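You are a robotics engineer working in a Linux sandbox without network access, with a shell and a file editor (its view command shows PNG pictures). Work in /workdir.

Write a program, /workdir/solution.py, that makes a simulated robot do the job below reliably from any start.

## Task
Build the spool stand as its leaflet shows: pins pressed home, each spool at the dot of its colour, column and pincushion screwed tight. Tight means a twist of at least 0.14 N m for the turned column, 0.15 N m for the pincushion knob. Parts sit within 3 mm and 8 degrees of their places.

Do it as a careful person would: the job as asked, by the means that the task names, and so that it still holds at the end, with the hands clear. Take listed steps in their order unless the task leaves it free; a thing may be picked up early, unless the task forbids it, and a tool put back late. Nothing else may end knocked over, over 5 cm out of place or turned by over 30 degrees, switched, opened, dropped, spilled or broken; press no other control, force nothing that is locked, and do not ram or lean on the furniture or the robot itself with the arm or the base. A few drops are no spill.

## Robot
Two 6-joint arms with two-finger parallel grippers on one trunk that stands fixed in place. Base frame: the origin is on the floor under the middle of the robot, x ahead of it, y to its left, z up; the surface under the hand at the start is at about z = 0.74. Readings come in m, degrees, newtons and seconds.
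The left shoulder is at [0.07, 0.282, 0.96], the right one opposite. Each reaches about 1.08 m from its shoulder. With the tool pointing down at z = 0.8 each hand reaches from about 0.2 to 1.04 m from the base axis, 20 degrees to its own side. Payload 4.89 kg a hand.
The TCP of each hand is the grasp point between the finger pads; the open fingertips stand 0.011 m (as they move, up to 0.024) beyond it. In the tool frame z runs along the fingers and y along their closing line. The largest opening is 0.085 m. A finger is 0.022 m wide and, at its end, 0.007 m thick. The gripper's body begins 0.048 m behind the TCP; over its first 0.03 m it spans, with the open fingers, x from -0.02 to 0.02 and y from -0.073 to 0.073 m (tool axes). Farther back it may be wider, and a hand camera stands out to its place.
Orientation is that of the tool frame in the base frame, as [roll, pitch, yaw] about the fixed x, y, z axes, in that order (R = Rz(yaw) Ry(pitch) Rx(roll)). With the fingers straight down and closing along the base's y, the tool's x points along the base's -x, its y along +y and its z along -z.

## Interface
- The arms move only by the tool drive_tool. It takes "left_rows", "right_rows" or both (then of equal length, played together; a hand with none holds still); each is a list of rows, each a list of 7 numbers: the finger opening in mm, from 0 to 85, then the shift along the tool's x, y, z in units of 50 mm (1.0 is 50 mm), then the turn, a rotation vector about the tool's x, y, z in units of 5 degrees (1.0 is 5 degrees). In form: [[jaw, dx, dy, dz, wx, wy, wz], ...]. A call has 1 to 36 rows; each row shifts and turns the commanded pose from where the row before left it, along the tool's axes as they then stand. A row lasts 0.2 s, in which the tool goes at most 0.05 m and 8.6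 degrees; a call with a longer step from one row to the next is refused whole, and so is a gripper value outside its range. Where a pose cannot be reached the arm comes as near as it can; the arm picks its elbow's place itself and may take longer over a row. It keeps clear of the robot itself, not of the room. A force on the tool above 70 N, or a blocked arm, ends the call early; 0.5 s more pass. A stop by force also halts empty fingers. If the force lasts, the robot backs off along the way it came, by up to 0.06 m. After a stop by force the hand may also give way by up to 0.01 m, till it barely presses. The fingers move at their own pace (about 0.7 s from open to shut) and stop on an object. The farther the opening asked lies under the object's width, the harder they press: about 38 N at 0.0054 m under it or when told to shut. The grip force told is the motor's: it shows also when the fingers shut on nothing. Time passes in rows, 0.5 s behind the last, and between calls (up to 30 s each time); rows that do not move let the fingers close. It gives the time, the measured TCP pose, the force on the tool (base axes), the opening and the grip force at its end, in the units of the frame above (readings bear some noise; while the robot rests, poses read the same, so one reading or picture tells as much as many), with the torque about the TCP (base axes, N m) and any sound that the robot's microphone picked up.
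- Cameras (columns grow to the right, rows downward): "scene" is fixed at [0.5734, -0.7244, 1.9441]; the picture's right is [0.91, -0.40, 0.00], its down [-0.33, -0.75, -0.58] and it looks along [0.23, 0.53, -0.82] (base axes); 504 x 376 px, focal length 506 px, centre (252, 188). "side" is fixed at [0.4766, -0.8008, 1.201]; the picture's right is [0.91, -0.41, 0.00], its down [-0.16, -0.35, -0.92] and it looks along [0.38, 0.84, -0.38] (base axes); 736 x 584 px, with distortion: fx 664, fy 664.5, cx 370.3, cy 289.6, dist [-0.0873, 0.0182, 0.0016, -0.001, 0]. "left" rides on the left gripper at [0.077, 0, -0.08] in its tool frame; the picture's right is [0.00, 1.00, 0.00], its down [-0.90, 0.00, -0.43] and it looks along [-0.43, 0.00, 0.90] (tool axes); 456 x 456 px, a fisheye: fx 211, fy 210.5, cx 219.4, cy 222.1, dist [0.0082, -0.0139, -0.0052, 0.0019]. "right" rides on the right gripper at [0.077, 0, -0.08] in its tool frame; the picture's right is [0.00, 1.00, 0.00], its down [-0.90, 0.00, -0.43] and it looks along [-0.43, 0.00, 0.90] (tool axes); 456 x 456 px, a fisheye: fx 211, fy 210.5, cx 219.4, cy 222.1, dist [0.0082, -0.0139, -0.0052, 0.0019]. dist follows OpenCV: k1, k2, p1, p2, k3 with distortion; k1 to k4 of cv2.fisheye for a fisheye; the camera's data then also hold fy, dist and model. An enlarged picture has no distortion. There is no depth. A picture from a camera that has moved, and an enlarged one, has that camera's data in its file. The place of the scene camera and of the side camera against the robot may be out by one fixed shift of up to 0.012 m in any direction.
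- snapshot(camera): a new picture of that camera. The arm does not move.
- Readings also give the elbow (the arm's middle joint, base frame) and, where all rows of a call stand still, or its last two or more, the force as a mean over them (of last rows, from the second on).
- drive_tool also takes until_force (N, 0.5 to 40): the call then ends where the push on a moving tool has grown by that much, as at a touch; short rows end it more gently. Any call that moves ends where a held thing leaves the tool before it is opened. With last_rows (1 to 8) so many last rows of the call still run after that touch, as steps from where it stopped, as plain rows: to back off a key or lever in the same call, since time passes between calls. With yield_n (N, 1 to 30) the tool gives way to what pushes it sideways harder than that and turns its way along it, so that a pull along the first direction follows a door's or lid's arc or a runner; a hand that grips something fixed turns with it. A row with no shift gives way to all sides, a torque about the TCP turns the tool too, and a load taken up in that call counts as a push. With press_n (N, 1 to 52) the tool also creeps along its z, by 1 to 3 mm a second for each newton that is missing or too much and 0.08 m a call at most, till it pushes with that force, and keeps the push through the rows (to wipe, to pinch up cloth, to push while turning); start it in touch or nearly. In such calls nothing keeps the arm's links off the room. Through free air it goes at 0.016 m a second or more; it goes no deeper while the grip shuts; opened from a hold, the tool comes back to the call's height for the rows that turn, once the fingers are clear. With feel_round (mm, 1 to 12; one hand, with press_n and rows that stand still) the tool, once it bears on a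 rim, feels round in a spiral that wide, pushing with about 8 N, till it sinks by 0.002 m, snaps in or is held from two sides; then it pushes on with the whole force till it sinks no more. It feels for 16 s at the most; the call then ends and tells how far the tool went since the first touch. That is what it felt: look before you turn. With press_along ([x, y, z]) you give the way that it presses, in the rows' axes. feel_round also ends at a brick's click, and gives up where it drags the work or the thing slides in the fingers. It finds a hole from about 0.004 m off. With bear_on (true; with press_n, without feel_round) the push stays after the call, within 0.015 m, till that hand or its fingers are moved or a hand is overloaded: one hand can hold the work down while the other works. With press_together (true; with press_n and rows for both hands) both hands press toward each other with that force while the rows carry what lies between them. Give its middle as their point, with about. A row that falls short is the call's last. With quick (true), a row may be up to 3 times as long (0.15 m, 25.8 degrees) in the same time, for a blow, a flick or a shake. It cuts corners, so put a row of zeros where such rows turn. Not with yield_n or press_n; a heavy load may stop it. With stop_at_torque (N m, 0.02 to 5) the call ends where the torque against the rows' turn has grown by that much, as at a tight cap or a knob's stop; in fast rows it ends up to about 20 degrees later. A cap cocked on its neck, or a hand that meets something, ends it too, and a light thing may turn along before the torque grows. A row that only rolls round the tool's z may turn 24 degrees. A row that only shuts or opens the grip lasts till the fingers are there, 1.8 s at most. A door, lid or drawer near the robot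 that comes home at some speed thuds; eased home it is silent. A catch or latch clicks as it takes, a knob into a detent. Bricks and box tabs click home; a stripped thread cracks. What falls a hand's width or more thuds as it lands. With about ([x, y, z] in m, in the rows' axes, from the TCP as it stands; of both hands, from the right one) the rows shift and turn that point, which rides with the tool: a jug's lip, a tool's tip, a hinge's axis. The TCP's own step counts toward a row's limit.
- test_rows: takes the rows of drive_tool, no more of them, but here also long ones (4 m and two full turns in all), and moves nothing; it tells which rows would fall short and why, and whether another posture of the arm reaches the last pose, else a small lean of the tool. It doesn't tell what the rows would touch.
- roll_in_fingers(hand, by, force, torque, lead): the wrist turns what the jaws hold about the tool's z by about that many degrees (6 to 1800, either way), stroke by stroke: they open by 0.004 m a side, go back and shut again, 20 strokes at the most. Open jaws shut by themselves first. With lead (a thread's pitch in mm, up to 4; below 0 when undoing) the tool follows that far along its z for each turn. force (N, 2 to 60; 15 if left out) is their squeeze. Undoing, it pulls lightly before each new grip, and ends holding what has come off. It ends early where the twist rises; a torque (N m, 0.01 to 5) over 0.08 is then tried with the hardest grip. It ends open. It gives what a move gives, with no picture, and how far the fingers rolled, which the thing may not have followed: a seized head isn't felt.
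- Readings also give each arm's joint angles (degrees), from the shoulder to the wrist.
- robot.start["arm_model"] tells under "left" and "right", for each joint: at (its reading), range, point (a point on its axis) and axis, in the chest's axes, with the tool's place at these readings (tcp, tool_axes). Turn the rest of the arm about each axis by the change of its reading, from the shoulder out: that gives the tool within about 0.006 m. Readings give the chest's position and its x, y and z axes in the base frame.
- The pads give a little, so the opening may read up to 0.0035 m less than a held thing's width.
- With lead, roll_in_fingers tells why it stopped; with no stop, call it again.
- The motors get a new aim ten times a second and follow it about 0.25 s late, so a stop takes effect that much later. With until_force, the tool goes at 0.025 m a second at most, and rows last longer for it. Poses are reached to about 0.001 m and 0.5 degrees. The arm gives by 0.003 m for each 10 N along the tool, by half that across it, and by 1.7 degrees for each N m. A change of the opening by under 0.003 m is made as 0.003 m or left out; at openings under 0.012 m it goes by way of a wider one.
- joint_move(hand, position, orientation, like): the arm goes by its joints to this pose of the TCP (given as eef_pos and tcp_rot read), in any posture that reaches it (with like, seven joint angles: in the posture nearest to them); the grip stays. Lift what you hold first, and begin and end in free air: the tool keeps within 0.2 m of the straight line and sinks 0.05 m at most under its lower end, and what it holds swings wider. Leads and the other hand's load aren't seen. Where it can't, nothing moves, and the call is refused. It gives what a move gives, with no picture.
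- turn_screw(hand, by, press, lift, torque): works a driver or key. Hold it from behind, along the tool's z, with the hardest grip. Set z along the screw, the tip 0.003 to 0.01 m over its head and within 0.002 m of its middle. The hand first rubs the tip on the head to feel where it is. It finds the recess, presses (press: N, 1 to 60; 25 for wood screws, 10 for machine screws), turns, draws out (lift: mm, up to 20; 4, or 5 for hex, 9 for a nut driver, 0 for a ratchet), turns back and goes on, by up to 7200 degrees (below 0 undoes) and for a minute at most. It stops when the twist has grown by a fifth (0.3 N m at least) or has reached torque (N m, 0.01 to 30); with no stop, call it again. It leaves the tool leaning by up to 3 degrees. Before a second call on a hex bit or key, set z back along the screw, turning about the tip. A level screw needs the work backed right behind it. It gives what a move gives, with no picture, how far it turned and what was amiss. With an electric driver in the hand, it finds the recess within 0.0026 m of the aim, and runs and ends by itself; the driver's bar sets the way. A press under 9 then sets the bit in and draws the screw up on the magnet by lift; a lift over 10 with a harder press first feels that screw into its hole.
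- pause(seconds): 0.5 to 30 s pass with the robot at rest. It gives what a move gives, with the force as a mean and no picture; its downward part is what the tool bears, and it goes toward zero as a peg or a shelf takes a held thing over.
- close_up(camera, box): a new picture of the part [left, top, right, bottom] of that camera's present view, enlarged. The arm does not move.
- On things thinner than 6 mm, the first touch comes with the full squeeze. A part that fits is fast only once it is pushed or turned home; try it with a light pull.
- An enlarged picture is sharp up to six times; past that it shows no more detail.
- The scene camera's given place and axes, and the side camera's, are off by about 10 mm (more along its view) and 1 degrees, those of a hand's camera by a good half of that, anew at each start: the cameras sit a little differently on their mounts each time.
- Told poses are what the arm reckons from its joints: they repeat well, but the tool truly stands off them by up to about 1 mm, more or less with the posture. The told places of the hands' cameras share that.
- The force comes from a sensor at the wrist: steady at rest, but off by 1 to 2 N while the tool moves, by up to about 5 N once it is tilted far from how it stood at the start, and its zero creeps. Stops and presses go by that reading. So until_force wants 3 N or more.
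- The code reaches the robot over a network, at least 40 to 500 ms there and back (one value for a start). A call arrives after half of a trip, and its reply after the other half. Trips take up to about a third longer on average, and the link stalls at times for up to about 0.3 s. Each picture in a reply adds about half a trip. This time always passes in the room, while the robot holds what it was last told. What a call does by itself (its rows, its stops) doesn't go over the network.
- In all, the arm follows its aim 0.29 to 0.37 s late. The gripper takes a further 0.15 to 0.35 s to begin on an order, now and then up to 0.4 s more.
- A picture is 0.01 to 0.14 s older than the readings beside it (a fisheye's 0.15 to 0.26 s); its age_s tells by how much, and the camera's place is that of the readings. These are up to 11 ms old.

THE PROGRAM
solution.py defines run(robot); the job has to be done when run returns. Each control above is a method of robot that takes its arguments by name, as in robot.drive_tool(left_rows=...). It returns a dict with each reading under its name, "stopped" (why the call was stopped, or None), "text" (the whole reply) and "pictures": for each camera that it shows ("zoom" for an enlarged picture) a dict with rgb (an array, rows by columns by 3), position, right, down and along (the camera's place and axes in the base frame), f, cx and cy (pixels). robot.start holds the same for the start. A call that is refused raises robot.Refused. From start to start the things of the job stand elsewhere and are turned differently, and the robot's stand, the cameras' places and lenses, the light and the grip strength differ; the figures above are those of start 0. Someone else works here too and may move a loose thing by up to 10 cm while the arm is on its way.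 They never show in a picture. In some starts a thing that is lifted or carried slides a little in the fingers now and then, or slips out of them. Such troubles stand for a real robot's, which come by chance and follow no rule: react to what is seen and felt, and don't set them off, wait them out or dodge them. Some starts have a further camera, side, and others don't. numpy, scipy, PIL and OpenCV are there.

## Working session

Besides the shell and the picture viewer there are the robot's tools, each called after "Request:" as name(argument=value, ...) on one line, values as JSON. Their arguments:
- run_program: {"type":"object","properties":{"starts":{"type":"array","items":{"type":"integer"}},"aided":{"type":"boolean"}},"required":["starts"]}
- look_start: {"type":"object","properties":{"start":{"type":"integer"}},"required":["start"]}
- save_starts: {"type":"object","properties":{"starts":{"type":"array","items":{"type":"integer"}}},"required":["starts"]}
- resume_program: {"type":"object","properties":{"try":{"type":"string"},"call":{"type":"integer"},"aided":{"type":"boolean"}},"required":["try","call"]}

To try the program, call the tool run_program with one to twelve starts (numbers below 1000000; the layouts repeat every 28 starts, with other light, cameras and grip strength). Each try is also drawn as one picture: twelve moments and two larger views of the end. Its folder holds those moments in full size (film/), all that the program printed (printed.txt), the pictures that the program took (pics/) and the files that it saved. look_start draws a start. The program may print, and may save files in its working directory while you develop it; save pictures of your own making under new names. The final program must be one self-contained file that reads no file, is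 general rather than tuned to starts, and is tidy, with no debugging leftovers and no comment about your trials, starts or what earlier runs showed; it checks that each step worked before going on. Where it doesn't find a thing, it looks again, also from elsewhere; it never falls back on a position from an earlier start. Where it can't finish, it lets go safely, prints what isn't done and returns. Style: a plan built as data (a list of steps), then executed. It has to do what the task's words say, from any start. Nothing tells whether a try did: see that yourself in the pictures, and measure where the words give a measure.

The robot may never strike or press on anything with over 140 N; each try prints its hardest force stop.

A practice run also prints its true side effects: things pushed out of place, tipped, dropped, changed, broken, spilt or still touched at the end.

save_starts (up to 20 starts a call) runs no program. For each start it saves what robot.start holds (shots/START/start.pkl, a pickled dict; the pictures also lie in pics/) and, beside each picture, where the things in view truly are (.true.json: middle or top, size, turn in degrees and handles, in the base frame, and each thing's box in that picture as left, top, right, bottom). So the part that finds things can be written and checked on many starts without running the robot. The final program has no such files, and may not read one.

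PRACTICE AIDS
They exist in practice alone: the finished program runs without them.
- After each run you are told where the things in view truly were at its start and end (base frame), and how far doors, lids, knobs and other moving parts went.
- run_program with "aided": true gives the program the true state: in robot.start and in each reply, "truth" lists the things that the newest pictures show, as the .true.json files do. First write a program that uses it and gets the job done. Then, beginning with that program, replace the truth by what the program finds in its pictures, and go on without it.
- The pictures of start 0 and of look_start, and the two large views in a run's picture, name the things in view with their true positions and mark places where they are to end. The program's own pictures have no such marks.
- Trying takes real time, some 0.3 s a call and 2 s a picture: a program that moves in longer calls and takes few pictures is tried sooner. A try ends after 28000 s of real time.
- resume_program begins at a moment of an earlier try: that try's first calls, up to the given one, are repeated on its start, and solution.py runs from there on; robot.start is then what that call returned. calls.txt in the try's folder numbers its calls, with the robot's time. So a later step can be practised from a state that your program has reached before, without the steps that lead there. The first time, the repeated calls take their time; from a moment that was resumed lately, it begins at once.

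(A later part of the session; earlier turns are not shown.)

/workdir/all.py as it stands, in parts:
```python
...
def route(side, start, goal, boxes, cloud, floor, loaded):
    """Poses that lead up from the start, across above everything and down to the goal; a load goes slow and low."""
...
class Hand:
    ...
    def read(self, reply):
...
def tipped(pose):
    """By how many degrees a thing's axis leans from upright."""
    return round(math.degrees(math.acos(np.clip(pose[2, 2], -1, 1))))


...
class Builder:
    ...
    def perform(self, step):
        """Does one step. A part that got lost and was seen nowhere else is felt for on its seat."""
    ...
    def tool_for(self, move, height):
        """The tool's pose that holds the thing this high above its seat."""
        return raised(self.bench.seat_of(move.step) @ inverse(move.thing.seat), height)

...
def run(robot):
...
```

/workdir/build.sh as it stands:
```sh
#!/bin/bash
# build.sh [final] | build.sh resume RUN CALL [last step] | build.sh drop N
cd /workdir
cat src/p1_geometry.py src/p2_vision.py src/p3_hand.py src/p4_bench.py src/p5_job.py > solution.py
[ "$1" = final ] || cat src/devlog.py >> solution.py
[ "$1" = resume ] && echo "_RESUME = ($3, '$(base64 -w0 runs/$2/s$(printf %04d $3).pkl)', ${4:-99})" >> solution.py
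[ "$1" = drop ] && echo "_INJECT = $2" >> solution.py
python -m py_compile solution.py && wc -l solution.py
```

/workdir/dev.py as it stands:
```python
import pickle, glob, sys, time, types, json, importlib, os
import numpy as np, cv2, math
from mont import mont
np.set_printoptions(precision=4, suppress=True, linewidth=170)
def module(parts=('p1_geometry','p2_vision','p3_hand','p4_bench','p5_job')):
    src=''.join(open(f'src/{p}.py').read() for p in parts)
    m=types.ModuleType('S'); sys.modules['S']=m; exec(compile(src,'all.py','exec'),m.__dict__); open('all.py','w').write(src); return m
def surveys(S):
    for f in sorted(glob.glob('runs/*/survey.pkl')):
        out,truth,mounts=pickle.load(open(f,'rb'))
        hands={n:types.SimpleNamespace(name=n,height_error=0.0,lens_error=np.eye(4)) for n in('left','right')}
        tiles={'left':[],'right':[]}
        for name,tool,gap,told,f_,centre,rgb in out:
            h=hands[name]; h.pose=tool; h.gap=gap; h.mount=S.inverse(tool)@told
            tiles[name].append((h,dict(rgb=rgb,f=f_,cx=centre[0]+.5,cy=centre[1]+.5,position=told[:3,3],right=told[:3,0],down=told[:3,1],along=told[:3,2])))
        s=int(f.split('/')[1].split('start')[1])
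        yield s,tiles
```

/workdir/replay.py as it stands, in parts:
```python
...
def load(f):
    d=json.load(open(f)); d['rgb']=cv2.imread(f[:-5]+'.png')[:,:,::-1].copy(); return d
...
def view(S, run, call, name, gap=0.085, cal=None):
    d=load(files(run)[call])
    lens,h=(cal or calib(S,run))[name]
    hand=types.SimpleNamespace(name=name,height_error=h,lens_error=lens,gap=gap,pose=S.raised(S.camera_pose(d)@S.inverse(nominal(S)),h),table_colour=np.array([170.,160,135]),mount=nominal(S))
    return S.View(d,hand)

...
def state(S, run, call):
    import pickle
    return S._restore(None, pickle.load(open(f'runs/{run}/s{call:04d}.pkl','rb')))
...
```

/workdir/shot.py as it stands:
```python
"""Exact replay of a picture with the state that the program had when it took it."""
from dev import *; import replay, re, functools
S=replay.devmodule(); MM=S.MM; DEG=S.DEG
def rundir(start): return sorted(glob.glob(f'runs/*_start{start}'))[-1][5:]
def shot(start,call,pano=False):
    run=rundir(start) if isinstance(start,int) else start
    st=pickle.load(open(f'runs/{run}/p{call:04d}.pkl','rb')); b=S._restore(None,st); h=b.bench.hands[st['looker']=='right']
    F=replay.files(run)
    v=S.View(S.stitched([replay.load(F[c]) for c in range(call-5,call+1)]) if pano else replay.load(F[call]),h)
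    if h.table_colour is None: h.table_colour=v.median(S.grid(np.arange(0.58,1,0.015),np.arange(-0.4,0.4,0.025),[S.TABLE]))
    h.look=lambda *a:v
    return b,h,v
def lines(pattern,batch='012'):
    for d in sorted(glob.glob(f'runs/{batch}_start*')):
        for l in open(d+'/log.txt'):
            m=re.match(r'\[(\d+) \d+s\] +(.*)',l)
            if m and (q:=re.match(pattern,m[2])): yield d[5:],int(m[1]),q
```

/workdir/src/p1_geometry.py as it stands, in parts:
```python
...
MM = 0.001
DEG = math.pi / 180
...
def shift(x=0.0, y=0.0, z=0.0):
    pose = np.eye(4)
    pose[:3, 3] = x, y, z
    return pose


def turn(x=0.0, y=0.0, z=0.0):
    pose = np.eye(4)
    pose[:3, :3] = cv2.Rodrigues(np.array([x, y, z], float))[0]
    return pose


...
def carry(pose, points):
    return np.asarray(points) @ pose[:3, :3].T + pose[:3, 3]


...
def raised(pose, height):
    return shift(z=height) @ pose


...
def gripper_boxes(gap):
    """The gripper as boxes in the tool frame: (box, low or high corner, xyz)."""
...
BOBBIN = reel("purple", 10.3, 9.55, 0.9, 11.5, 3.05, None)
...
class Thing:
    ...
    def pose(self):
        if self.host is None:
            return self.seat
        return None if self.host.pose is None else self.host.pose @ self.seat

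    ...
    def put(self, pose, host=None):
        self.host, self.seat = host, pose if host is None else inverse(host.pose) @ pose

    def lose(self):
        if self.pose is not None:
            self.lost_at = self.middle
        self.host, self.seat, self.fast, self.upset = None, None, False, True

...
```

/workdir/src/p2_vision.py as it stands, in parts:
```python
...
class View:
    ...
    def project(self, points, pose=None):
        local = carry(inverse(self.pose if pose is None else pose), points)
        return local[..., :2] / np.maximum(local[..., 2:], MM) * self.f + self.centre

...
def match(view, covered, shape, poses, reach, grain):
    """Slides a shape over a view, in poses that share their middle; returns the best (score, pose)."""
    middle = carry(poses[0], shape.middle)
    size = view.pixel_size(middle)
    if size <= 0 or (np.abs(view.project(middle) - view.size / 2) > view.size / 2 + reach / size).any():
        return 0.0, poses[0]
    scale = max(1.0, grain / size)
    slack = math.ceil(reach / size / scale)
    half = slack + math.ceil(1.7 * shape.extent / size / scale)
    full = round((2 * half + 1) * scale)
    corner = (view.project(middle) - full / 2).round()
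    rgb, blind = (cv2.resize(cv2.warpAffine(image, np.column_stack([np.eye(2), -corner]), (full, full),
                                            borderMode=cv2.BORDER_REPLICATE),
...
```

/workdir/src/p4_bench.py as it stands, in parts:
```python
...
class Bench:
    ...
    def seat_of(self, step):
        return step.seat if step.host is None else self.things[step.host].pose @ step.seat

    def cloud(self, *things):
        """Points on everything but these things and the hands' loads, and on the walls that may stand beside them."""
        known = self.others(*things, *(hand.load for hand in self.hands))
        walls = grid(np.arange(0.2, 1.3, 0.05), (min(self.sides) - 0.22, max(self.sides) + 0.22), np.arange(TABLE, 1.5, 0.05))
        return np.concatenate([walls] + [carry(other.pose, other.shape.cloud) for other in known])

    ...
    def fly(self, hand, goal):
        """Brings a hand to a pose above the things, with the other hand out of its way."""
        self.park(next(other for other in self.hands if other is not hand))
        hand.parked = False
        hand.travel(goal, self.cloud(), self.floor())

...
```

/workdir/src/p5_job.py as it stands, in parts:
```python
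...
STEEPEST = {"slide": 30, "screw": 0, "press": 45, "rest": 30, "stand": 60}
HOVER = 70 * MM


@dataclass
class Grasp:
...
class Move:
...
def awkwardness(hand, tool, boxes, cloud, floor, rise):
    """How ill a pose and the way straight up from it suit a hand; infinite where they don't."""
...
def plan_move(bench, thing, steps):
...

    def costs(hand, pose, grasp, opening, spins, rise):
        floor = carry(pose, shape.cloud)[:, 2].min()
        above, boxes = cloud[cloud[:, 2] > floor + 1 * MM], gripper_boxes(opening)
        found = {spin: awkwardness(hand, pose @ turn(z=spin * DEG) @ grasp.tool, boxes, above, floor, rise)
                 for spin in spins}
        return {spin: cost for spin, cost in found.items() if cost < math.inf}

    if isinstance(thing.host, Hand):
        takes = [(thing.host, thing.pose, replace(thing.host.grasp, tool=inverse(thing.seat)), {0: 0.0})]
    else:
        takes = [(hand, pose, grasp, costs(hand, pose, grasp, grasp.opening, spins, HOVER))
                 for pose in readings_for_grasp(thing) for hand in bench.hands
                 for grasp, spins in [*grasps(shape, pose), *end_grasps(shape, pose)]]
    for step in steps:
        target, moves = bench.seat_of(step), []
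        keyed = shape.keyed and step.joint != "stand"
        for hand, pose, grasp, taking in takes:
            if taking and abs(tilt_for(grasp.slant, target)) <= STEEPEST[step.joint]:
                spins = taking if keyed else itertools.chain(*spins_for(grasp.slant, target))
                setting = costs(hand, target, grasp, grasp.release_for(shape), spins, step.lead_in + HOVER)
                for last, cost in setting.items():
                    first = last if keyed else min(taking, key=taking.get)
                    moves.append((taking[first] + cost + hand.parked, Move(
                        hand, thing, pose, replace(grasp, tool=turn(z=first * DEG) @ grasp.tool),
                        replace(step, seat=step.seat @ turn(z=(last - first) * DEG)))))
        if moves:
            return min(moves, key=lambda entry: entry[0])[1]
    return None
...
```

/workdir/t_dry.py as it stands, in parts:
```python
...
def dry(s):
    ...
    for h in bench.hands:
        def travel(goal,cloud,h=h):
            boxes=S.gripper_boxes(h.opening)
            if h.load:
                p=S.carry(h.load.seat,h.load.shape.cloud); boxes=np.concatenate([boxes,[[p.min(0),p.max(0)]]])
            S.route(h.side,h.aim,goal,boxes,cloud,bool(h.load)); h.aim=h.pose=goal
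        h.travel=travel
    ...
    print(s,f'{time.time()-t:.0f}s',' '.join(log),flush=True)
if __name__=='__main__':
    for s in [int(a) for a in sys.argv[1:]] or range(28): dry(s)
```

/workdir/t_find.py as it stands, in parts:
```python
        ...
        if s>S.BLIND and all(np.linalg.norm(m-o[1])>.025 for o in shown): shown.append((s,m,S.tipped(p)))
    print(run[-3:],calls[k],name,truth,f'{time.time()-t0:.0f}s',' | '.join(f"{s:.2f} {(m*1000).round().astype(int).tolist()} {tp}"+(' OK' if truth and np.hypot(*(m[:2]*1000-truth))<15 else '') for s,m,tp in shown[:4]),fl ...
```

```bash
cd /workdir; export OMP_NUM_THREADS=1; sed -i 's/def travel(goal,cloud,h=h)/def travel(goal,cloud,floor,h=h)/; s/S.route(h.side,h.aim,goal,boxes,cloud,bool(h.load))/S.route(h.side,h.aim,goal,boxes,cloud,floor,bool(h.load))/' t_dry.py
cat > t_mc.py <<'EOF'
"""Monte Carlo of dropped parts: planning only."""
from shot import *
from scipy.spatial import cKDTree
def rig(b,log):
    bench=b.bench
    for h in bench.hands:
        def travel(goal,cloud,floor,h=h):
            boxes=S.gripper_boxes(h.opening)
            if h.load:
                p=S.carry(h.load.seat,h.load.shape.cloud); boxes=np.concatenate([boxes,[[p.min(0),p.max(0)]]])
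            S.route(h.side,h.aim,goal,boxes,cloud,floor,bool(h.load)); h.aim=h.pose=goal
        h.travel=travel
    def take(m):
        h,thing=m.hand,m.thing; h.opening=m.grasp.opening; thing.put(m.pose,thing.host)
        bench.fly(h,S.raised(m.pose@m.grasp.tool,S.HOVER)); h.aim=h.pose=m.pose@m.grasp.tool; thing.put(m.pose,h); h.load=thing; h.grasp=m.grasp; b.t0=S.tipped(h.pose@S.turn(x=math.pi))
    def enter(m):
        h,thing=m.hand,m.thing; h.aim=h.pose=S.raised(h.pose,.03)
        bench.fly(h,b.tool_for(m,m.step.lead_in+.035)); h.aim=h.pose=b.tool_for(m,0)
        log.append(f"{thing.name[:4]}{h.name[0].upper()}{b.t0}/{S.tipped(h.pose@S.turn(x=math.pi))}"+('e' if m.grasp.width==thing.shape.height else '')+('' if m.step.host else f">{S.tipped(thing.pose)}")+('>rack' if m.step.host=='rack' else ''))
    def release(h,pose,host): h.load.put(pose,host); h.load=None; h.aim=h.pose=S.raised(h.pose,S.HOVER)
    b.take,b.enter,b.release=take,enter,release; b.screw=lambda m:None; b.check=lambda h,s:None
def case(seed):
    rng=np.random.default_rng(seed)
    steps=[(r,c,q[1]) for r,c,q in STEPS]; run,call,name=steps[rng.integers(len(steps))]
    b=replay.state(S,run,call); bench=b.bench; t=bench.things[name]; step=next(s for s in S.PLAN if s.part==name)
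    if t.pose is None or any(h.load for h in bench.hands) or not t.loose: return
    a=t.middle; z=bench.seat_of(step)[:3,3]; t.lose()
    tree=cKDTree(bench.cloud(t)[:,:2][bench.cloud(t)[:,2]<.79])
    rests=t.rests; rest=rests[-1] if t.shape is S.PIN else rests[rng.choice([0,1,1,1,len(rests)-1])] if len(rests)>1 else rests[0]
    for _ in range(200):
        yaw=rng.uniform(0,2*math.pi); spot=a+(z-a)*rng.uniform(0,.7)+rng.normal(0,.03,3); spot[2]=S.TABLE
        P=S.shift(*spot)@S.turn(z=yaw)@rest[0]
        gap=lambda P:tree.query(S.carry(P,t.shape.cloud)[:,:2])[0].min()
        if gap(P)>.006: break
    else: return
    if abs(P[2,2])<.2:
        d=np.cross(P[:3,2],S.UP)*.002
        for _ in range(int(rng.exponential(.06)/.002)):
            Q=S.shift(*d)@P
            if gap(Q)<.0035 or Q[0,3]<.55 or abs(Q[1,3])>.5: break
            P=Q
    t.put(P); log=[]; rig(b,log); g=gap(P); t0=time.time(); where=(t.middle*1000).round().astype(int)[:2].tolist()
    try: b.perform(step); ok='ok'
    except S.Trouble as e: ok='FAIL '+str(e)
    print(seed,run[-3:],call,name,S.tipped(P),where,f'gap {g*1000:.0f}',f'{time.time()-t0:.0f}s',ok,' '.join(log),flush=True)
STEPS=[e for bt in('012','013') for e in lines(r'STEP (?!base)(.*)',bt) if e[0][-3:] not in('301','302','303','306','309','311','404','401')]
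if __name__=='__main__':
    for seed in range(*map(int,sys.argv[1:])): case(seed)
EOF
timeout 570 python t_mc.py 0 400 2 > tmp/c0.txt 2>&1 & timeout 570 python t_mc.py 1 400 2 > tmp/c1.txt 2>&1; wait; cat tmp/c0.txt tmp/c1.txt | grep -c ok;  cat tmp/c0.txt tmp/c1.txt | grep -v ' ok '; grep -h knob tmp/c0.txt tmp/c1.txt | head -20
```

```text
297
0 409 513 bobbin 1 90 [906, -143] gap 35 10s FAIL no grasp brings the bobbin 1 to its place bobbR0/0e>90 bobbR0/0>90 bobbR0/0>90 bobbR0/0>90 bobbR0/0>90 bobbR0/0>90
30 304 485 bobbin 1 90 [649, -168] gap 88 14s FAIL no grasp brings the bobbin 1 to its place bobbR0/0>90 bobbR0/0>90 bobbR0/0>90 bobbR0/0>90 bobbR0/0>90 bobbR0/0>90
60 305 507 bobbin 1 90 [955, -499] gap 146 0s FAIL the bobbin 1 cannot be taken and set down 
76 403 626 thimble 180 [829, -57] gap 12 1s FAIL the thimble cannot be taken and set down 
122 409 574 thimble 180 [796, -240] gap 155 1s FAIL the thimble cannot be taken and set down 
158 400 568 bobbin 1 90 [734, -172] gap 64 12s FAIL no grasp brings the bobbin 1 to its place bobbR0/0e>90 bobbR0/0>90 bobbR0/0>90 bobbR0/0>90 bobbR0/0>90 bobbR0/0>90
166 410 532 bobbin 2 90 [895, 86] gap 103 10s FAIL no grasp brings the bobbin 2 to its place bobbL0/0>90 bobbL0/0e>90 bobbL0/0e>90 bobbL0/0e>90 bobbL0/0e>90 bobbL0/0e>90
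174 310 453 bobbin 1 90 [649, -146] gap 78 11s FAIL no grasp brings the bobbin 1 to its place bobbR0/0>90 bobbR0/0>90 bobbR0/0>90 bobbR0/0>90 bobbR0/0>90 bobbR0/0>90
180 307 493 bobbin 2 90 [829, -153] gap 22 10s FAIL no grasp brings the bobbin 2 to its place bobbR0/0>90 bobbR0/0>90 bobbR0/0>90 bobbR0/0>90 bobbR0/0>90 bobbR0/0>90
254 308 477 bobbin 1 90 [782, -27] gap 24 11s FAIL no grasp brings the bobbin 1 to its place bobbR0/0e>90 bobbR0/0>90 bobbR0/0>90 bobbR0/0>90 bobbR0/0>90 bobbR0/0>90
262 407 538 bobbin 1 90 [946, 127] gap 108 10s FAIL no grasp brings the bobbin 1 to its place bobbL15/15>90 bobbL0/0e>90 bobbL0/0e>90 bobbL0/0e>90 bobbL0/0e>90 bobbL0/0e>90
272 304 485 bobbin 1 90 [579, -51] gap 54 12s FAIL no grasp brings the bobbin 1 to its place bobbR0/0>90 bobbR0/0>90 bobbR0/0>90 bobbR0/0>90 bobbR0/0>90 bobbR0/0>90
292 411 645 bobbin 2 90 [632, 20] gap 21 12s FAIL no grasp brings the bobbin 2 to its place bobbL15/15>90 bobbL0/0e>90 bobbL0/0e>90 bobbL0/0e>90 bobbL0/0e>90 bobbL0/0e>90
300 300 437 bobbin 1 90 [807, 1] gap 114 11s FAIL no grasp brings the bobbin 1 to its place bobbR0/0>90 bobbR0/0>90 bobbR0/0>90 bobbR0/0>90 bobbR0/0>90 bobbR0/0>90
320 308 514 bobbin 2 90 [887, -233] gap 52 12s FAIL no grasp brings the bobbin 2 to its place bobbR0/0>90 bobbR0/0>90 bobbR0/0>90 bobbR0/0>90 bobbR0/0>90 bobbR0/0>90
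340 300 454 bobbin 2 90 [765, 102] gap 33 12s FAIL no grasp brings the bobbin 2 to its place bobbR0/0e>90 bobbR0/0>90 bobbR0/0>90 bobbR0/0>90 bobbR0/0>90 bobbR0/0>90
344 305 523 bobbin 2 90 [948, -67] gap 119 10s FAIL no grasp brings the bobbin 2 to its place bobbR15/15>90 bobbR0/0>90 bobbR0/0>90 bobbR0/0>90 bobbR0/0>90 bobbR0/0>90
368 411 627 bobbin 1 90 [799, 107] gap 67 11s FAIL no grasp brings the bobbin 1 to its place bobbR0/0>90 bobbR0/0>90 bobbR0/0>90 bobbR0/0>90 bobbR0/0>90 bobbR0/0>90
7 411 213 pin 2 90 [755, 323] gap 5 0s FAIL the pin 2 cannot be taken and set down 
9 400 584 bobbin 2 90 [787, -63] gap 104 12s FAIL no grasp brings the bobbin 2 to its place bobbR0/0e>90 bobbR0/0>90 bobbR0/0>90 bobbR0/0>90 bobbR0/0>90 bobbR0/0>90
19 405 283 pin 3 90 [704, 129] gap 4 0s FAIL the pin 3 cannot be taken and set down 
45 410 513 bobbin 1 90 [737, -65] gap 37 14s FAIL no grasp brings the bobbin 1 to its place bobbR0/0e>90 bobbR0/0>90 bobbR0/0>90 bobbR0/0>90 bobbR0/0>90 bobbR0/0>90
61 400 584 bobbin 2 90 [650, -65] gap 37 13s FAIL no grasp brings the bobbin 2 to its place bobbR0/0>90 bobbR0/0>90 bobbR0/0>90 bobbR0/0>90 bobbR0/0>90 bobbR0/0>90
69 300 454 bobbin 2 90 [713, 62] gap 4 0s FAIL the bobbin 2 cannot be taken and set down 
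79 304 485 bobbin 1 90 [683, -111] gap 22 10s FAIL no grasp brings the bobbin 1 to its place bobbR0/0e>90 bobbR0/0>90 bobbR0/0>90 bobbR0/0>90 bobbR0/0>90 bobbR0/0>90
83 407 538 bobbin 1 90 [919, -122] gap 111 10s FAIL no grasp brings the bobbin 1 to its place bobbR0/0>90 bobbR0/0>90 bobbR0/0>90 bobbR0/0>90 bobbR0/0>90 bobbR0/0>90
89 409 558 bobbin 2 90 [799, -97] gap 23 9s FAIL no grasp brings the bobbin 2 to its place bobbR15/15>90 bobbR0/0>90 bobbR0/0>90 bobbR0/0>90 bobbR0/0>90 bobbR0/0>90
103 403 566 bobbin 1 90 [649, 135] gap 71 9s FAIL no grasp brings the bobbin 1 to its place bobbR0/0e>90 bobbR0/0e>90 bobbR0/0e>90 bobbR0/0e>90 bobbR0/0e>90 bobbR0/0e>90
107 304 485 bobbin 1 90 [733, -133] gap 40 10s FAIL no grasp brings the bobbin 1 to its place bobbR0/0>90 bobbR0/0>90 bobbR0/0>90 bobbR0/0>90 bobbR0/0>90 bobbR0/0>90
109 403 566 bobbin 1 90 [651, 96] gap 44 9s FAIL no grasp brings the bobbin 1 to its place bobbR0/0>90 bobbR0/0e>90 bobbR0/0e>90 bobbR0/0e>90 bobbR0/0e>90 bobbR0/0e>90
119 400 620 thimble 180 [890, -23] gap 91 1s FAIL the thimble cannot be taken and set down 
129 403 566 bobbin 1 90 [704, 86] gap 4 0s FAIL the bobbin 1 cannot be taken and set down 
137 402 549 bobbin 2 90 [1083, -91] gap 5 0s FAIL the bobbin 2 cannot be taken and set down 
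143 410 513 bobbin 1 90 [742, -221] gap 150 12s FAIL no grasp brings the bobbin 1 to its place bobbR0/0>90 bobbR0/0>90 bobbR0/0>90 bobbR0/0>90 bobbR0/0>90 bobbR0/0>90
147 300 475 thimble 180 [757, -92] gap 155 1s FAIL the thimble cannot be taken and set down 
161 411 627 bobbin 1 90 [857, 52] gap 136 10s FAIL no grasp brings the bobbin 1 to its place bobbL0/12e>90 bobbR0/0>90 bobbR0/0>90 bobbR0/0>90 bobbR0/0>90 bobbR0/0>90
175 407 555 bobbin 2 90 [927, -33] gap 135 10s FAIL no grasp brings the bobbin 2 to its place bobbR15/15>90 bobbR0/0>90 bobbR0/0>90 bobbR0/0>90 bobbR0/0>90 bobbR0/0>90
191 304 485 bobbin 1 90 [630, -145] gap 75 12s FAIL no grasp brings the bobbin 1 to its place bobbR0/0e>90 bobbR0/0>90 bobbR0/0>90 bobbR0/0>90 bobbR0/0>90 bobbR0/0>90
201 308 514 bobbin 2 90 [843, -122] gap 90 13s FAIL no grasp brings the bobbin 2 to its place bobbR0/0>90 bobbR0/0>90 bobbR0/0>90 bobbR0/0>90 bobbR0/0>90 bobbR0/0>90
207 304 485 bobbin 1 90 [733, -132] gap 39 14s FAIL no grasp brings the bobbin 1 to its place bobbR0/0>90 bobbR0/0>90 bobbR0/0>90 bobbR0/0>90 bobbR0/0>90 bobbR0/0>90
213 305 507 bobbin 1 90 [907, -281] gap 73 11s FAIL no grasp brings the bobbin 1 to its place bobbR0/0>90 bobbR0/0>90 bobbR0/0>90 bobbR0/0>90 bobbR0/0>90 bobbR0/0>90
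215 409 601 thimble 180 [742, -138] gap 47 2s FAIL the thimble cannot be taken and set down 
221 310 469 bobbin 2 90 [837, -283] gap 4 12s FAIL no grasp brings the bobbin 2 to its place bobbR0/0e>90 bobbR0/0>90 bobbR0/0>90 bobbR0/0>90 bobbR0/0>90 bobbR0/0>90
235 406 472 bobbin 1 90 [1062, -116] gap 5 10s FAIL no grasp brings the bobbin 1 to its place bobbR45/45>90 bobbR0/0>90 bobbR0/0>90 bobbR0/0>90 bobbR0/0>90 bobbR0/0>90
245 411 521 knob 90 [1050, -247] gap 5 0s FAIL the knob cannot be taken and set down 
247 310 160 pin 2 90 [667, 204] gap 5 0s FAIL the pin 2 cannot be taken and set down 
255 305 523 bobbin 2 90 [866, -129] gap 85 10s FAIL no grasp brings the bobbin 2 to its place bobbR0/0>90 bobbR0/0>90 bobbR0/0>90 bobbR0/0>90 bobbR0/0>90 bobbR0/0>90
265 407 538 bobbin 1 90 [914, -7] gap 131 12s FAIL no grasp brings the bobbin 1 to its place bobbR15/15>90 bobbR0/0>90 bobbR0/0>90 bobbR0/0>90 bobbR0/0>90 bobbR0/0>90
269 410 532 bobbin 2 90 [853, 88] gap 61 11s FAIL no grasp brings the bobbin 2 to its place bobbL0/0e>90 bobbL0/0e>90 bobbL0/0e>90 bobbL0/0e>90 bobbL0/0e>90 bobbL0/0e>90
277 304 502 bobbin 2 90 [682, -231] gap 144 11s FAIL no grasp brings the bobbin 2 to its place bobbR0/0e>90 bobbR0/0>90 bobbR0/0>90 bobbR0/0>90 bobbR0/0>90 bobbR0/0>90
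287 410 532 bobbin 2 90 [800, 52] gap 5 0s FAIL the bobbin 2 cannot be taken and set down 
295 305 523 bobbin 2 0 [841, -28] gap 12 1s FAIL the bobbin 2 cannot be taken and set down 
301 307 493 bobbin 2 90 [808, -182] gap 56 12s FAIL no grasp brings the bobbin 2 to its place bobbR0/0>90 bobbR0/0>90 bobbR0/0>90 bobbR0/0>90 bobbR0/0>90 bobbR0/0>90
305 310 181 pin 3 90 [669, 212] gap 4 0s FAIL the pin 3 cannot be taken and set down 
327 400 353 pin 5 90 [775, 197] gap 4 0s FAIL the pin 5 cannot be taken and set down 
329 406 472 bobbin 1 90 [1060, -126] gap 5 0s FAIL the bobbin 1 cannot be taken and set down 
331 304 375 knob 90 [1053, -367] gap 56 0s FAIL the knob cannot be taken and set down 
333 308 514 bobbin 2 90 [861, -174] gap 54 12s FAIL no grasp brings the bobbin 2 to its place bobbR0/0>90 bobbR0/0>90 bobbR0/0>90 bobbR0/0>90 bobbR0/0>90 bobbR0/0>90
68 402 427 knob 90 [880, -71] gap 41 3s ok knobR32/60>0 knobR0/0
94 300 348 knob 90 [658, -6] gap 33 3s ok knobL46/45>0 knobL0/0
106 403 474 knob 180 [1022, -242] gap 12 4s ok knobR30/60>90 knobR46/45>0 knobR0/0
136 411 521 knob 0 [1048, -261] gap 18 2s ok knobR30/30>0 knobR0/0
268 406 385 knob 180 [867, 195] gap 105 7s ok knobL45/45>90 knobL61/30>0 knobL0/0
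358 407 450 knob 90 [624, -58] gap 38 4s ok knobL61/30>0 knobL0/0
5 406 385 knob 180 [825, 174] gap 64 5s ok knobL45/45>90 knobL61/30>0 knobL0/0
31 403 474 knob 180 [826, -127] gap 43 7s ok knobR45/45>90 knobR46/45>0 knobR0/0
35 304 375 knob 90 [864, -80] gap 64 6s ok knobR0/0e>90 knobR61/30>0 knobR0/0
113 308 388 knob 0 [579, -72] gap 72 2s ok knobL0/0
245 411 521 knob 90 [1050, -247] gap 5 0s FAIL the knob cannot be taken and set down 
311 310 347 knob 0 [869, -58] gap 35 1s ok knobR0/0
331 304 375 knob 90 [1053, -367] gap 56 0s FAIL the knob cannot be taken and set down 
```

```bash
cd /workdir; ls runs | tr '\n' ' '; echo; for r in runs/0*; do [ -f $r/log.txt ] && grep -H -B4 -E "slipped|left the tool" $r/log.txt | grep -E "slipped|INJECTED" | sed 's/runs.//; s/.log.txt//' | awk '/INJECTED/{inj=1; next} {if(!inj) print; inj=0}' | cut -c1-120; done
```

```text
001_start0 004_start0 005_start7 006_start20 007_start20 007_start48 007_start76 008_start1 009_start100 009_start101 009_start102 009_start103 009_start104 009_start105 009_start106 009_start107 009_start108 009_start109 009_start110 009_start111 010_start20 010_start4 010_start8 011_start200 011_start201 011_start202 011_start203 011_start204 011_start205 011_start206 011_start207 011_start208 011_start209 011_start210 011_start211 012_start300 012_start301 012_start302 012_start303 012_start304 012_start305 012_start306 012_start307 012_start308 012_start309 012_start310 012_start311 013_start400 013_start401 013_start402 013_start403 013_start404 013_start405 013_start406 013_start407 013_start408 013_start409 013_start410 013_start411 
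011_start204:[276 584s] TROUBLE the yellow spool slipped out of the fingers
011_start208:[532 1024s] TROUBLE the knob slipped out of the fingers
013_start403:[158 358s] TROUBLE the column slipped out of the fingers
013_start408:[105 290s] TROUBLE the column slipped out of the fingers
013_start409:[385 863s] TROUBLE the deck slipped out of the fingers
```

```bash
cd /workdir; export OMP_NUM_THREADS=1; python - <<'EOF'
p='src/p5_job.py'; s=open(p).read()
s=s.replace('''HOVER = 70 * MM
''','''HOVER = 70 * MM
# From how high a squat or overturned part may be let go when a fingertip meets the table first.
SHORT_FALL = 8.5 * MM
''')
s=s.replace('''    def costs(hand, pose, grasp, opening, spins, rise):
        floor = carry(pose, shape.cloud)[:, 2].min()
        above, boxes = cloud[cloud[:, 2] > floor + 1 * MM], gripper_boxes(opening)
        found = {spin: awkwardness(hand, pose @ turn(z=spin * DEG) @ grasp.tool, boxes, above, floor, rise)
                 for spin in spins}
''','''    def costs(hand, pose, grasp, opening, spins, rise, fall=0.0):
        floor = carry(pose, shape.cloud)[:, 2].min()
        above, boxes = cloud[cloud[:, 2] > floor + 1 * MM], gripper_boxes(opening)
        tools = {spin: raised(pose, fall) @ turn(z=spin * DEG) @ grasp.tool for spin in spins}
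        found = {spin: awkwardness(hand, tool, boxes, above, floor, rise) for spin, tool in tools.items()}
''')
s=s.replace('''        keyed = shape.keyed and step.joint != "stand"
''','''        keyed = shape.keyed and step.joint != "stand"
        fall = SHORT_FALL * (step.host is None and (shape is BOBBIN or tipped(thing.pose) > 135))
''')
s=s.replace("spins, step.lead_in + HOVER)","spins, step.lead_in + HOVER, fall)")
open(p,'w').write(s)
EOF
cat > t_x.py <<'EOF'
import t_mc,sys
for s in sys.argv[1:]: t_mc.case(int(s))
EOF
python t_x.py 0 30 60 76 122 158 166 174 180 254 262 272 292 106 268 > tmp/c0.txt 2>&1 & python t_x.py 9 45 61 79 83 89 103 119 147 215 221 235 295 5 31 331 > tmp/c1.txt 2>&1; wait; cat tmp/c0.txt tmp/c1.txt
```

```text
0 409 513 bobbin 1 90 [906, -143] gap 35 4s ok bobbR60/30>0 bobbR15/15
30 304 485 bobbin 1 90 [649, -168] gap 88 5s ok bobbR60/30>0 bobbR0/0
60 305 507 bobbin 1 90 [955, -499] gap 146 0s FAIL the bobbin 1 cannot be taken and set down 
76 403 626 thimble 180 [829, -57] gap 12 1s FAIL the thimble cannot be taken and set down 
122 409 574 thimble 180 [796, -240] gap 155 3s ok thimR30/60>90 thimL61/30
158 400 568 bobbin 1 90 [734, -172] gap 64 4s ok bobbR60/30>0 bobbR15/15
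166 410 532 bobbin 2 90 [895, 86] gap 103 6s ok bobbL0/0>90 bobbL45/45>0 bobbL15/15
174 310 453 bobbin 1 90 [649, -146] gap 78 6s ok bobbR60/30>0 bobbR0/0
180 307 493 bobbin 2 90 [829, -153] gap 22 4s ok bobbR45/45>0 bobbR15/15
254 308 477 bobbin 1 90 [782, -27] gap 24 5s ok bobbR0/0e>90 bobbR45/45>0 bobbR0/0
262 407 538 bobbin 1 90 [946, 127] gap 108 3s ok bobbL30/60>0 bobbL15/15
272 304 485 bobbin 1 90 [579, -51] gap 54 4s ok bobbR30/60>0 bobbR0/0
292 411 645 bobbin 2 90 [632, 20] gap 21 5s ok bobbL60/30>0 bobbL15/15
106 403 474 knob 180 [1022, -242] gap 12 5s ok knobR30/60>90 knobR46/45>0 knobR0/0
268 406 385 knob 180 [867, 195] gap 105 6s ok knobL60/30>90 knobL61/30>0 knobL0/0
9 400 584 bobbin 2 90 [787, -63] gap 104 5s ok bobbR60/30>0 bobbR0/0
45 410 513 bobbin 1 90 [737, -65] gap 37 6s ok bobbR30/60>0 bobbR15/15
61 400 584 bobbin 2 90 [650, -65] gap 37 4s ok bobbR60/30>0 bobbR0/0
79 304 485 bobbin 1 90 [683, -111] gap 22 4s ok bobbR30/60>0 bobbR0/0
83 407 538 bobbin 1 90 [919, -122] gap 111 3s ok bobbR45/45>0 bobbR15/15
89 409 558 bobbin 2 90 [799, -97] gap 23 4s ok bobbR60/30>0 bobbR15/15
103 403 566 bobbin 1 90 [649, 135] gap 71 4s ok bobbL60/30>0 bobbL15/15
119 400 620 thimble 180 [890, -23] gap 91 2s ok thimR45/45>90 thimL61/30
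147 300 475 thimble 180 [757, -92] gap 155 3s ok thimL45/45>90 thimL61/30
215 409 601 thimble 180 [742, -138] gap 47 3s ok thimR30/60>90 thimL61/30
221 310 469 bobbin 2 90 [837, -283] gap 4 4s ok bobbR0/0e>90 bobbR30/60>0 bobbR15/15
235 406 472 bobbin 1 90 [1062, -116] gap 5 5s ok bobbR45/45>0 bobbR15/15
295 305 523 bobbin 2 0 [841, -28] gap 12 1s FAIL the bobbin 2 cannot be taken and set down 
5 406 385 knob 180 [825, 174] gap 64 6s ok knobL60/30>90 knobL61/30>0 knobL0/0
31 403 474 knob 180 [826, -127] gap 43 6s ok knobR30/61>90 knobR46/45>0 knobR0/0
331 304 375 knob 90 [1053, -367] gap 56 0s FAIL the knob cannot be taken and set down 
```

```bash
cd /workdir; ls runs/013_start401/s0* | tr '\n' ' '; sed -n 460,467p runs/013_start401/calls.txt | cut -c1-150; ./build.sh resume 013_start401 463 14
```

```text
runs/013_start401/s0000.pkl runs/013_start401/s0042.pkl runs/013_start401/s0070.pkl runs/013_start401/s0114.pkl runs/013_start401/s0124.pkl runs/013_start401/s0194.pkl runs/013_start401/s0216.pkl runs/013_start401/s0237.pkl runs/013_start401/s0262.pkl runs/013_start401/s0283.pkl runs/013_start401/s0304.pkl runs/013_start401/s0337.pkl runs/013_start401/s0354.pkl runs/013_start401/s0372.pkl runs/013_start401/s0389.pkl runs/013_start401/s0399.pkl runs/013_start401/s0418.pkl runs/013_start401/s0436.pkl runs/013_start401/s0454.pkl runs/013_start401/s0463.pkl runs/013_start401/s0513.pkl runs/013_start401/s0520.pkl runs/013_start401/s0569.pkl runs/013_start401/s0575.pkl runs/013_start401/s0624.pkl runs/013_start401/s0630.pkl runs/013_start401/s0679.pkl runs/013_start401/s0685.pkl runs/013_start401/s0734.pkl runs/013_start401/s0740.pkl runs/013_start401/s0789.pkl 460 1196.6 s drive_tool
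461 1200.7 s drive_tool
462 1202.4 s drive_tool
463 1204.3 s drive_tool
464 1205.8 s drive_tool
465 1210.5 s drive_tool
466 1212.6 s drive_tool
467 1212.9 s close_up
1926 solution.py
```

Request:
resume_program(try="013_start401", call=463, aided=true)

```text
start 401: the program ran to its end; ended at 1240 s after 21 calls; force stops 0; side effects: none; picture: runs/014_start401/film.png
truly, at the start (base frame, m): spool stand base middle [0.738, 0.088, 0.758], turned 131.0 degrees; red quilting spool middle [0.974, -0.153, 0.765], turned 119.0 degrees; yellow quilting spool middle [0.735, -0.069, 0.765], turned 62.0 degrees; green quilting spool middle [0.806, -0.209, 0.765], turned 3.0 degrees; blue quilting spool middle [0.87, -0.102, 0.765], turned -170.0 degrees; pink quilting spool middle [0.676, -0.155, 0.765], turned 16.0 degrees; bobbin deck middle [0.957, 0.374, 0.753], turned 17.0 degrees; steel thimble middle [0.855, -0.335, 0.751], turned 15.0 degrees; full bobbin middle [0.937, -0.02, 0.746], turned -114.0 degrees; full bobbin middle [0.649, -0.073, 0.746], turned -159.0 degrees; turned column middle [0.977, 0.174, 0.756], turned -127.0 degrees; pincushion knob middle [0.629, -0.267, 0.759], turned -113.0 degrees; brass spool pin middle [0.764, 0.422, 0.781], turned -168.0 degrees; brass spool pin middle [0.773, 0.383, 0.781], turned -168.0 degrees; brass spool pin middle [0.781, 0.344, 0.781], turned -168.0 degrees; brass spool pin middle [0.79, 0.305, 0.781], turned -168.0 degrees
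truly, at the end (base frame, m): spool stand base middle [0.702, 0.06, 0.758], turned 130.0 degrees; red quilting spool middle [0.743, 0.096, 0.789], turned 38.0 degrees; yellow quilting spool middle [0.681, 0.111, 0.789], turned 54.0 degrees; green quilting spool middle [0.647, 0.057, 0.789], turned 37.0 degrees; blue quilting spool middle [0.689, 0.008, 0.789], turned -109.0 degrees; pink quilting spool middle [0.748, 0.032, 0.789], turned -13.0 degrees; bobbin deck middle [0.702, 0.061, 0.892], turned 132.0 degrees; steel thimble middle [0.855, -0.335, 0.751], turned 15.0 degrees; full bobbin middle [0.937, -0.02, 0.746], turned -114.0 degrees; full bobbin middle [0.649, -0.073, 0.746], turned -159.0 degrees; turned column middle [0.702, 0.06, 0.84], turned -16.0 degrees; pincushion knob middle [0.895, -0.267, 0.759], turned 177.0 degrees; brass spool pin middle [0.747, 0.032, 0.785], turned -62.0 degrees; brass spool pin middle [0.689, 0.008, 0.785], turned 166.0 degrees; brass spool pin middle [0.647, 0.057, 0.785], turned 93.0 degrees; brass spool pin middle [0.681, 0.111, 0.785], turned 81.0 degrees
    rgb, blind = (cv2.resize(cv2.warpAffine(image, np.column_stack([np.eye(2), -corner]), (full, full),
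    ^^^^^^^^^^
  File "solution.py", line 628, in <genexpr>
    rgb, blind = (cv2.resize(cv2.warpAffine(image, np.column_stack([np.eye(2), -corner]), (full, full),
                             ~~~~~~~~~~~~~~^^^^^^^^^^^^^^^^^^^^^^^^^^^^^^^^^^^^^^^^^^^^^^^^^^^^^^^^^^^^
                                            borderMode=cv2.BORDER_REPLICATE),
                                            ^^^^^^^^^^^^^^^^^^^^^^^^^^^^^^^^
cv2.error: OpenCV(4.12.0) /io/opencv/modules/core/src/alloc.cpp:73: error: (-4:Insufficient memory) Failed to allocate 395551823984652 bytes in function 'OutOfMemoryError'
```

```bash
cd /workdir; python - <<'EOF'
p='src/p2_vision.py'; s=open(p).read()
s=s.replace("    if size <= 0 or (np.abs(view.project(middle) - view.size / 2) > view.size / 2 + reach / size).any():","    if size * view.f < 60 * MM or (np.abs(view.project(middle) - view.size / 2) > view.size / 2 + reach / size).any():")
open(p,'w').write(s)
EOF
W=170 ./lg 014_start401 463 500;  ./build.sh resume 013_start401 463 14
```

```text
[463 0s] PREPARE
[464 1206s] l n1 [706.7 22.7 961.3] roll 0.6 F [-0.3 0.1 -0.8] Tz -0.01 gap 20.0 
[467 1214s] l n1 [ 468. 240.8 1179.5] roll 7.6 F [-0.6 1.3 -1.3] Tz -0.09 gap 85.2 
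[476 1225s] r n1 [ 468.9 -240.1 1180.3] roll 7.6 F [-0.4 -0.1 -1.1] Tz 0.01 gap 85.2 
[482 1225s] recognise leaflet 1.00 [1050.6 -265.8 781.8] tipped 0 
[482 1225s] fit base share 0.75 moved [0.7 1.1 0.1] turned [0. 0. 0.1] at [703.4 62.8 752.3] truth-est [-1.4 -2.8 -0.8] yaw 130.0 est 40.0
[482 1225s] recognise base 1.00 [703.4 62.8 752.3] tipped 0 truth-est [-1.4 -2.8 -0.8] yaw 130.0 est 40.0
[482 1225s] recognise rack 1.00 [785.1 346.5 753.1] tipped 0 
[484 1240s] Traceback (most recent call last):
[484 1240s] END real 51 cpu 11
1926 solution.py
```

Request:
resume_program(try="013_start401", call=463, aided=true)

```text
start 401: the program ran to its end; ended at 1515 s after 164 calls; force stops 0; side effects: none; picture: runs/015_start401/film.png
truly, at the start (base frame, m): spool stand base middle [0.738, 0.088, 0.758], turned 131.0 degrees; red quilting spool middle [0.974, -0.153, 0.765], turned 119.0 degrees; yellow quilting spool middle [0.735, -0.069, 0.765], turned 62.0 degrees; green quilting spool middle [0.806, -0.209, 0.765], turned 3.0 degrees; blue quilting spool middle [0.87, -0.102, 0.765], turned -170.0 degrees; pink quilting spool middle [0.676, -0.155, 0.765], turned 16.0 degrees; bobbin deck middle [0.957, 0.374, 0.753], turned 17.0 degrees; steel thimble middle [0.855, -0.335, 0.751], turned 15.0 degrees; full bobbin middle [0.937, -0.02, 0.746], turned -114.0 degrees; full bobbin middle [0.649, -0.073, 0.746], turned -159.0 degrees; turned column middle [0.977, 0.174, 0.756], turned -127.0 degrees; pincushion knob middle [0.629, -0.267, 0.759], turned -113.0 degrees; brass spool pin middle [0.764, 0.422, 0.781], turned -168.0 degrees; brass spool pin middle [0.773, 0.383, 0.781], turned -168.0 degrees; brass spool pin middle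 [0.781, 0.344, 0.781], turned -168.0 degrees; brass spool pin middle [0.79, 0.305, 0.781], turned -168.0 degrees
truly, at the end (base frame, m): spool stand base middle [0.702, 0.06, 0.758], turned 130.0 degrees; red quilting spool middle [0.743, 0.096, 0.789], turned 38.0 degrees; yellow quilting spool middle [0.681, 0.111, 0.789], turned 54.0 degrees; green quilting spool middle [0.647, 0.057, 0.789], turned 37.0 degrees; blue quilting spool middle [0.689, 0.008, 0.789], turned -109.0 degrees; pink quilting spool middle [0.748, 0.032, 0.789], turned -13.0 degrees; bobbin deck middle [0.702, 0.061, 0.892], turned 132.0 degrees; steel thimble middle [0.855, -0.335, 0.751], turned 15.0 degrees; full bobbin middle [0.937, -0.02, 0.746], turned -114.0 degrees; full bobbin middle [0.649, -0.073, 0.746], turned -159.0 degrees; turned column middle [0.702, 0.06, 0.84], turned -16.0 degrees; pincushion knob middle [0.608, -0.181, 0.76], turned -157.0 degrees; brass spool pin middle [0.747, 0.032, 0.785], turned -62.0 degrees; brass spool pin middle [0.689, 0.008, 0.785], turned 166.0 degrees; brass spool pin middle [0.647, 0.057, 0.785], turned 93.0 degrees; brass spool pin middle [0.681, 0.111, 0.785], turned 81.0 degrees
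knob: the knob is not where it was
knob: the knob is not where it was
knob: the knob is not where it was
knob: the knob is not where it was
knob: the knob is not where it was
knob: the knob is not where it was
knob: the knob is not where it was
Not done knob
```

```bash
cd /workdir; W=170 ./lg 015_start401 480 545 | grep -v "recognise leaf\|recognise base\|recognise rack"; ls runs/015_start401/v*knob* | head -20
```

```text
[482 1225s] fit base share 0.78 moved [0.7 1.2 0. ] turned [0. 0. 0.2] at [703.5 63. 752.3] truth-est [-1.5 -3. -0.8] yaw 130.0 est 40.1
[484 1240s] settle knob score 0.47 moved [ 0.8 -4.3 -0.7] at [ 892.9 -269. 758. ] truth-est [2.1 2. 1. ] tilt 154
[484 1240s] settle knob score 0.29 moved [-2.2 0.9 0. ] at [ 915.2 -268.5 763.9] truth-est [-20.2 1.5 -4.9] tilt 154
[484 1240s] settle knob score 0.43 moved [ 1.5 -1.6 0. ] at [ 895.6 -272.4 763.9] truth-est [-0.6 5.4 -4.9] tilt 154
[484 1240s] settle knob score 0.47 moved [-2.8 -0.3 -0.7] at [ 892.9 -269. 758. ] truth-est [2.1 2. 1. ] tilt 154
[484 1240s] recognise knob 1.00 [ 892.9 -269. 758. ] tipped 180 truth-est [2.1 2. 1. ] tilt 154
[484 1240s] recognise bobbin 1 1.00 [649.8 -72.1 745.8] tipped 0 truth-est [-0.8 -0.9 0.2]
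[484 1240s] recognise bobbin 2 1.00 [939.1 -20.5 745.6] tipped 0 truth-est [-2.1 0.5 0.4]
[484 1240s] recognise thimble 1.00 [ 854.4 -335.4 751.4] tipped 0 truth-est [ 0.6 0.4 -0.4]
[484 1240s] STEP knob
[484 1240s] take knob right slant 150 for stand [ 627.2 -172.5 763.9]
[486 1247s] settle knob score 0.36 moved [ 3.7 2.4 -0.2] at [ 896.6 -266.6 757.8] truth-est [-1.6 -0.4 1.2] tilt 154
[486 1247s] TROUBLE the knob is not where it was
[486 1247s] PREPARE
[497 1265s] r n1 [ 490.6 -284.7 1180.4] roll -0.1 F [-0.3 0.1 -0.8] Tz -0.03 gap 85.2 
[503 1265s] fit base share 0.77 moved [-0.4 0.3 -0. ] turned [ 0. 0. -0.] at [703.1 63.3 752.3] truth-est [-1.1 -3.3 -0.8] yaw 130.0 est 40.0
[505 1280s] settle knob score 0.47 moved [ 0.4 -2.9 -0.6] at [ 892.8 -268.8 758.1] truth-est [2.2 1.8 0.9] tilt 154
[505 1280s] settle knob score 0.31 moved [-1.9 1.1 -0.1] at [ 915.7 -268.2 763.8] truth-est [-20.7 1.2 -4.8] tilt 154
[505 1280s] recognise knob 1.00 [ 892.8 -268.8 758.1] tipped 180 truth-est [2.2 1.8 0.9] tilt 154
[505 1280s] recognise bobbin 1 1.00 [649.7 -72.2 745.8] tipped 0 truth-est [-0.7 -0.8 0.2]
[505 1280s] recognise bobbin 2 1.00 [939. -20.3 745.6] tipped 0 truth-est [-2. 0.3 0.4]
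[505 1280s] recognise thimble 1.00 [ 854.6 -334.8 751.5] tipped 0 truth-est [ 0.4 -0.2 -0.5]
[505 1280s] STEP knob
[505 1280s] take knob right slant 150 for stand [ 627.2 -172.5 763.9]
[507 1286s] settle knob score 0.44 moved [1.6 2.4 0.8] at [ 894.3 -266.3 758.9] truth-est [ 0.7 -0.7 0.1] tilt 154
[508 1288s] r n3 [ 893.4 -266. 827.9] roll 1.1 F [-1.1 0.9 -0.6] Tz -0.07 gap 59.2 
[509 1290s] r n3 [ 893.4 -266. 828. ] roll 1.1 F [-1.2 0.9 -0.7] Tz -0.08 gap 59.2 
[510 1294s] r n15 {until_force: 5} [ 893.5 -266.2 768. ] roll 1.1 F [-0.9 0.3 -0.9] Tz -0.06 gap 59.2 
[511 1296s] r n1 [ 893.4 -266.2 768.2] roll 1.4 F [-0.8 0.3 0.3] Tz -0.03 gap 47.6 
[512 1298s] r n5 [ 893.3 -266.3 797.9] roll 1.4 F [-0.7 0.2 -1.5] Tz -0.03 gap 47.6 
[514 1303s] fit knob in hand share 0.44 moved [-0.1 -0.6 -1.1] turned [-0. 0.5 0. ] at [ 611.4 -180.3 799.6] truth-est [-0.4 0.3 -2.6] tilt 116
[515 1306s] r n4 [ 617.4 -175.5 784.5] roll -4.7 F [ 0.8 -1.8 3.6] Tz -0.23 gap 47.6 
[516 1308s] r n3 [ 617.4 -175.5 784.5] roll -4.7 F [ 0.7 -1.8 3.8] Tz -0.22 gap 47.6 
[517 1310s] r n11 {until_force: 4} [ 617.8 -175.4 763.4] roll -4.7 F [ 0.4 -1.9 5.2] Tz -0.23 gap 47.6 STOP9 force
[517 1310s] left -0.7
[517 1310s] release knob at [ 627.2 -172.5 763.9]
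[518 1312s] r n1 [ 617.8 -175.4 763.4] roll -4.7 F [ 0.4 -1.8 4.5] Tz -0.25 gap 62.4 
[519 1314s] take knob right slant 45 for stand [ 640. -180. 740.]
[521 1321s] settle knob score 0.38 moved [-2.4 -1.6 -0.4] at [ 607.2 -180.8 763.5] truth-est [ 0.8 -0.2 -3.5] tilt 122
[521 1321s] TROUBLE the knob is not where it was
[521 1321s] PREPARE
[532 1340s] r n1 [ 490.1 -235.5 1180.2] roll 7.6 F [-0.7 0.1 -0.7] Tz -0.02 gap 85.2 
[538 1340s] fit base share 0.79 moved [-0.3 -0.7 0. ] turned [ 0. 0. -0.] at [702.8 62.6 752.3] truth-est [-0.8 -2.6 -0.8] yaw 130.0 est 40.0
[540 1352s] settle knob score 0.43 moved [-0.1 0.7 -0.3] at [ 622.2 -176.5 763.6] truth-est [-14.2 -4.5 -3.6] tilt 122
[540 1352s] settle knob score 0.32 moved [2.6 1. 0.1] at [ 613.8 -177.2 758.8] truth-est [-5.8 -3.8 1.2] tilt 122
[540 1352s] settle knob score 0.30 moved [-2.4 -2.7 -0.2] at [ 609.8 -181.3 763.7] truth-est [-1.8 0.3 -3.7] tilt 122
[540 1352s] settle knob score 0.25 moved [-7.6 5.1 -0.2] at [ 612.6 -175.7 758.5] truth-est [-4.6 -5.3 1.5] tilt 122
[540 1352s] recognise knob 1.00 [ 622.2 -176.5 763.6] tipped 90 truth-est [-14.2 -4.5 -3.6] tilt 122
[540 1352s] recognise bobbin 1 1.00 [650.5 -71.6 745.7] tipped 0 truth-est [-1.5 -1.4 0.3]
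[540 1352s] recognise bobbin 2 1.00 [940.4 -19.8 745.5] tipped 0 truth-est [-3.4 -0.2 0.5]
[540 1352s] recognise thimble 1.00 [ 855. -334.7 751.6] tipped 0 truth-est [ 0. -0.3 -0.6]
[540 1352s] STEP knob
[540 1352s] take knob right slant -30 for stand [ 610. -210. 740.]
[542 1359s] settle knob score 0.08 moved [-16.8 12.2 0.4] at [ 605.7 -165.2 763.9] truth-est [ 2.3 -15.8 -3.9] tilt 122
[542 1359s] TROUBLE the knob is not where it was
[542 1359s] PREPARE
runs/015_start401/v0484_set_knob.jpg
runs/015_start401/v0486_set_knob.jpg
runs/015_start401/v0505_set_knob.jpg
runs/015_start401/v0507_set_knob.jpg
runs/015_start401/v0514_fit_knob.jpg
runs/015_start401/v0521_set_knob.jpg
runs/015_start401/v0540_set_knob.jpg
runs/015_start401/v0542_set_knob.jpg
runs/015_start401/v0561_set_knob.jpg
runs/015_start401/v0563_set_knob.jpg
runs/015_start401/v0582_set_knob.jpg
runs/015_start401/v0584_set_knob.jpg
runs/015_start401/v0603_set_knob.jpg
runs/015_start401/v0605_set_knob.jpg
runs/015_start401/v0624_set_knob.jpg
runs/015_start401/v0626_set_knob.jpg
```

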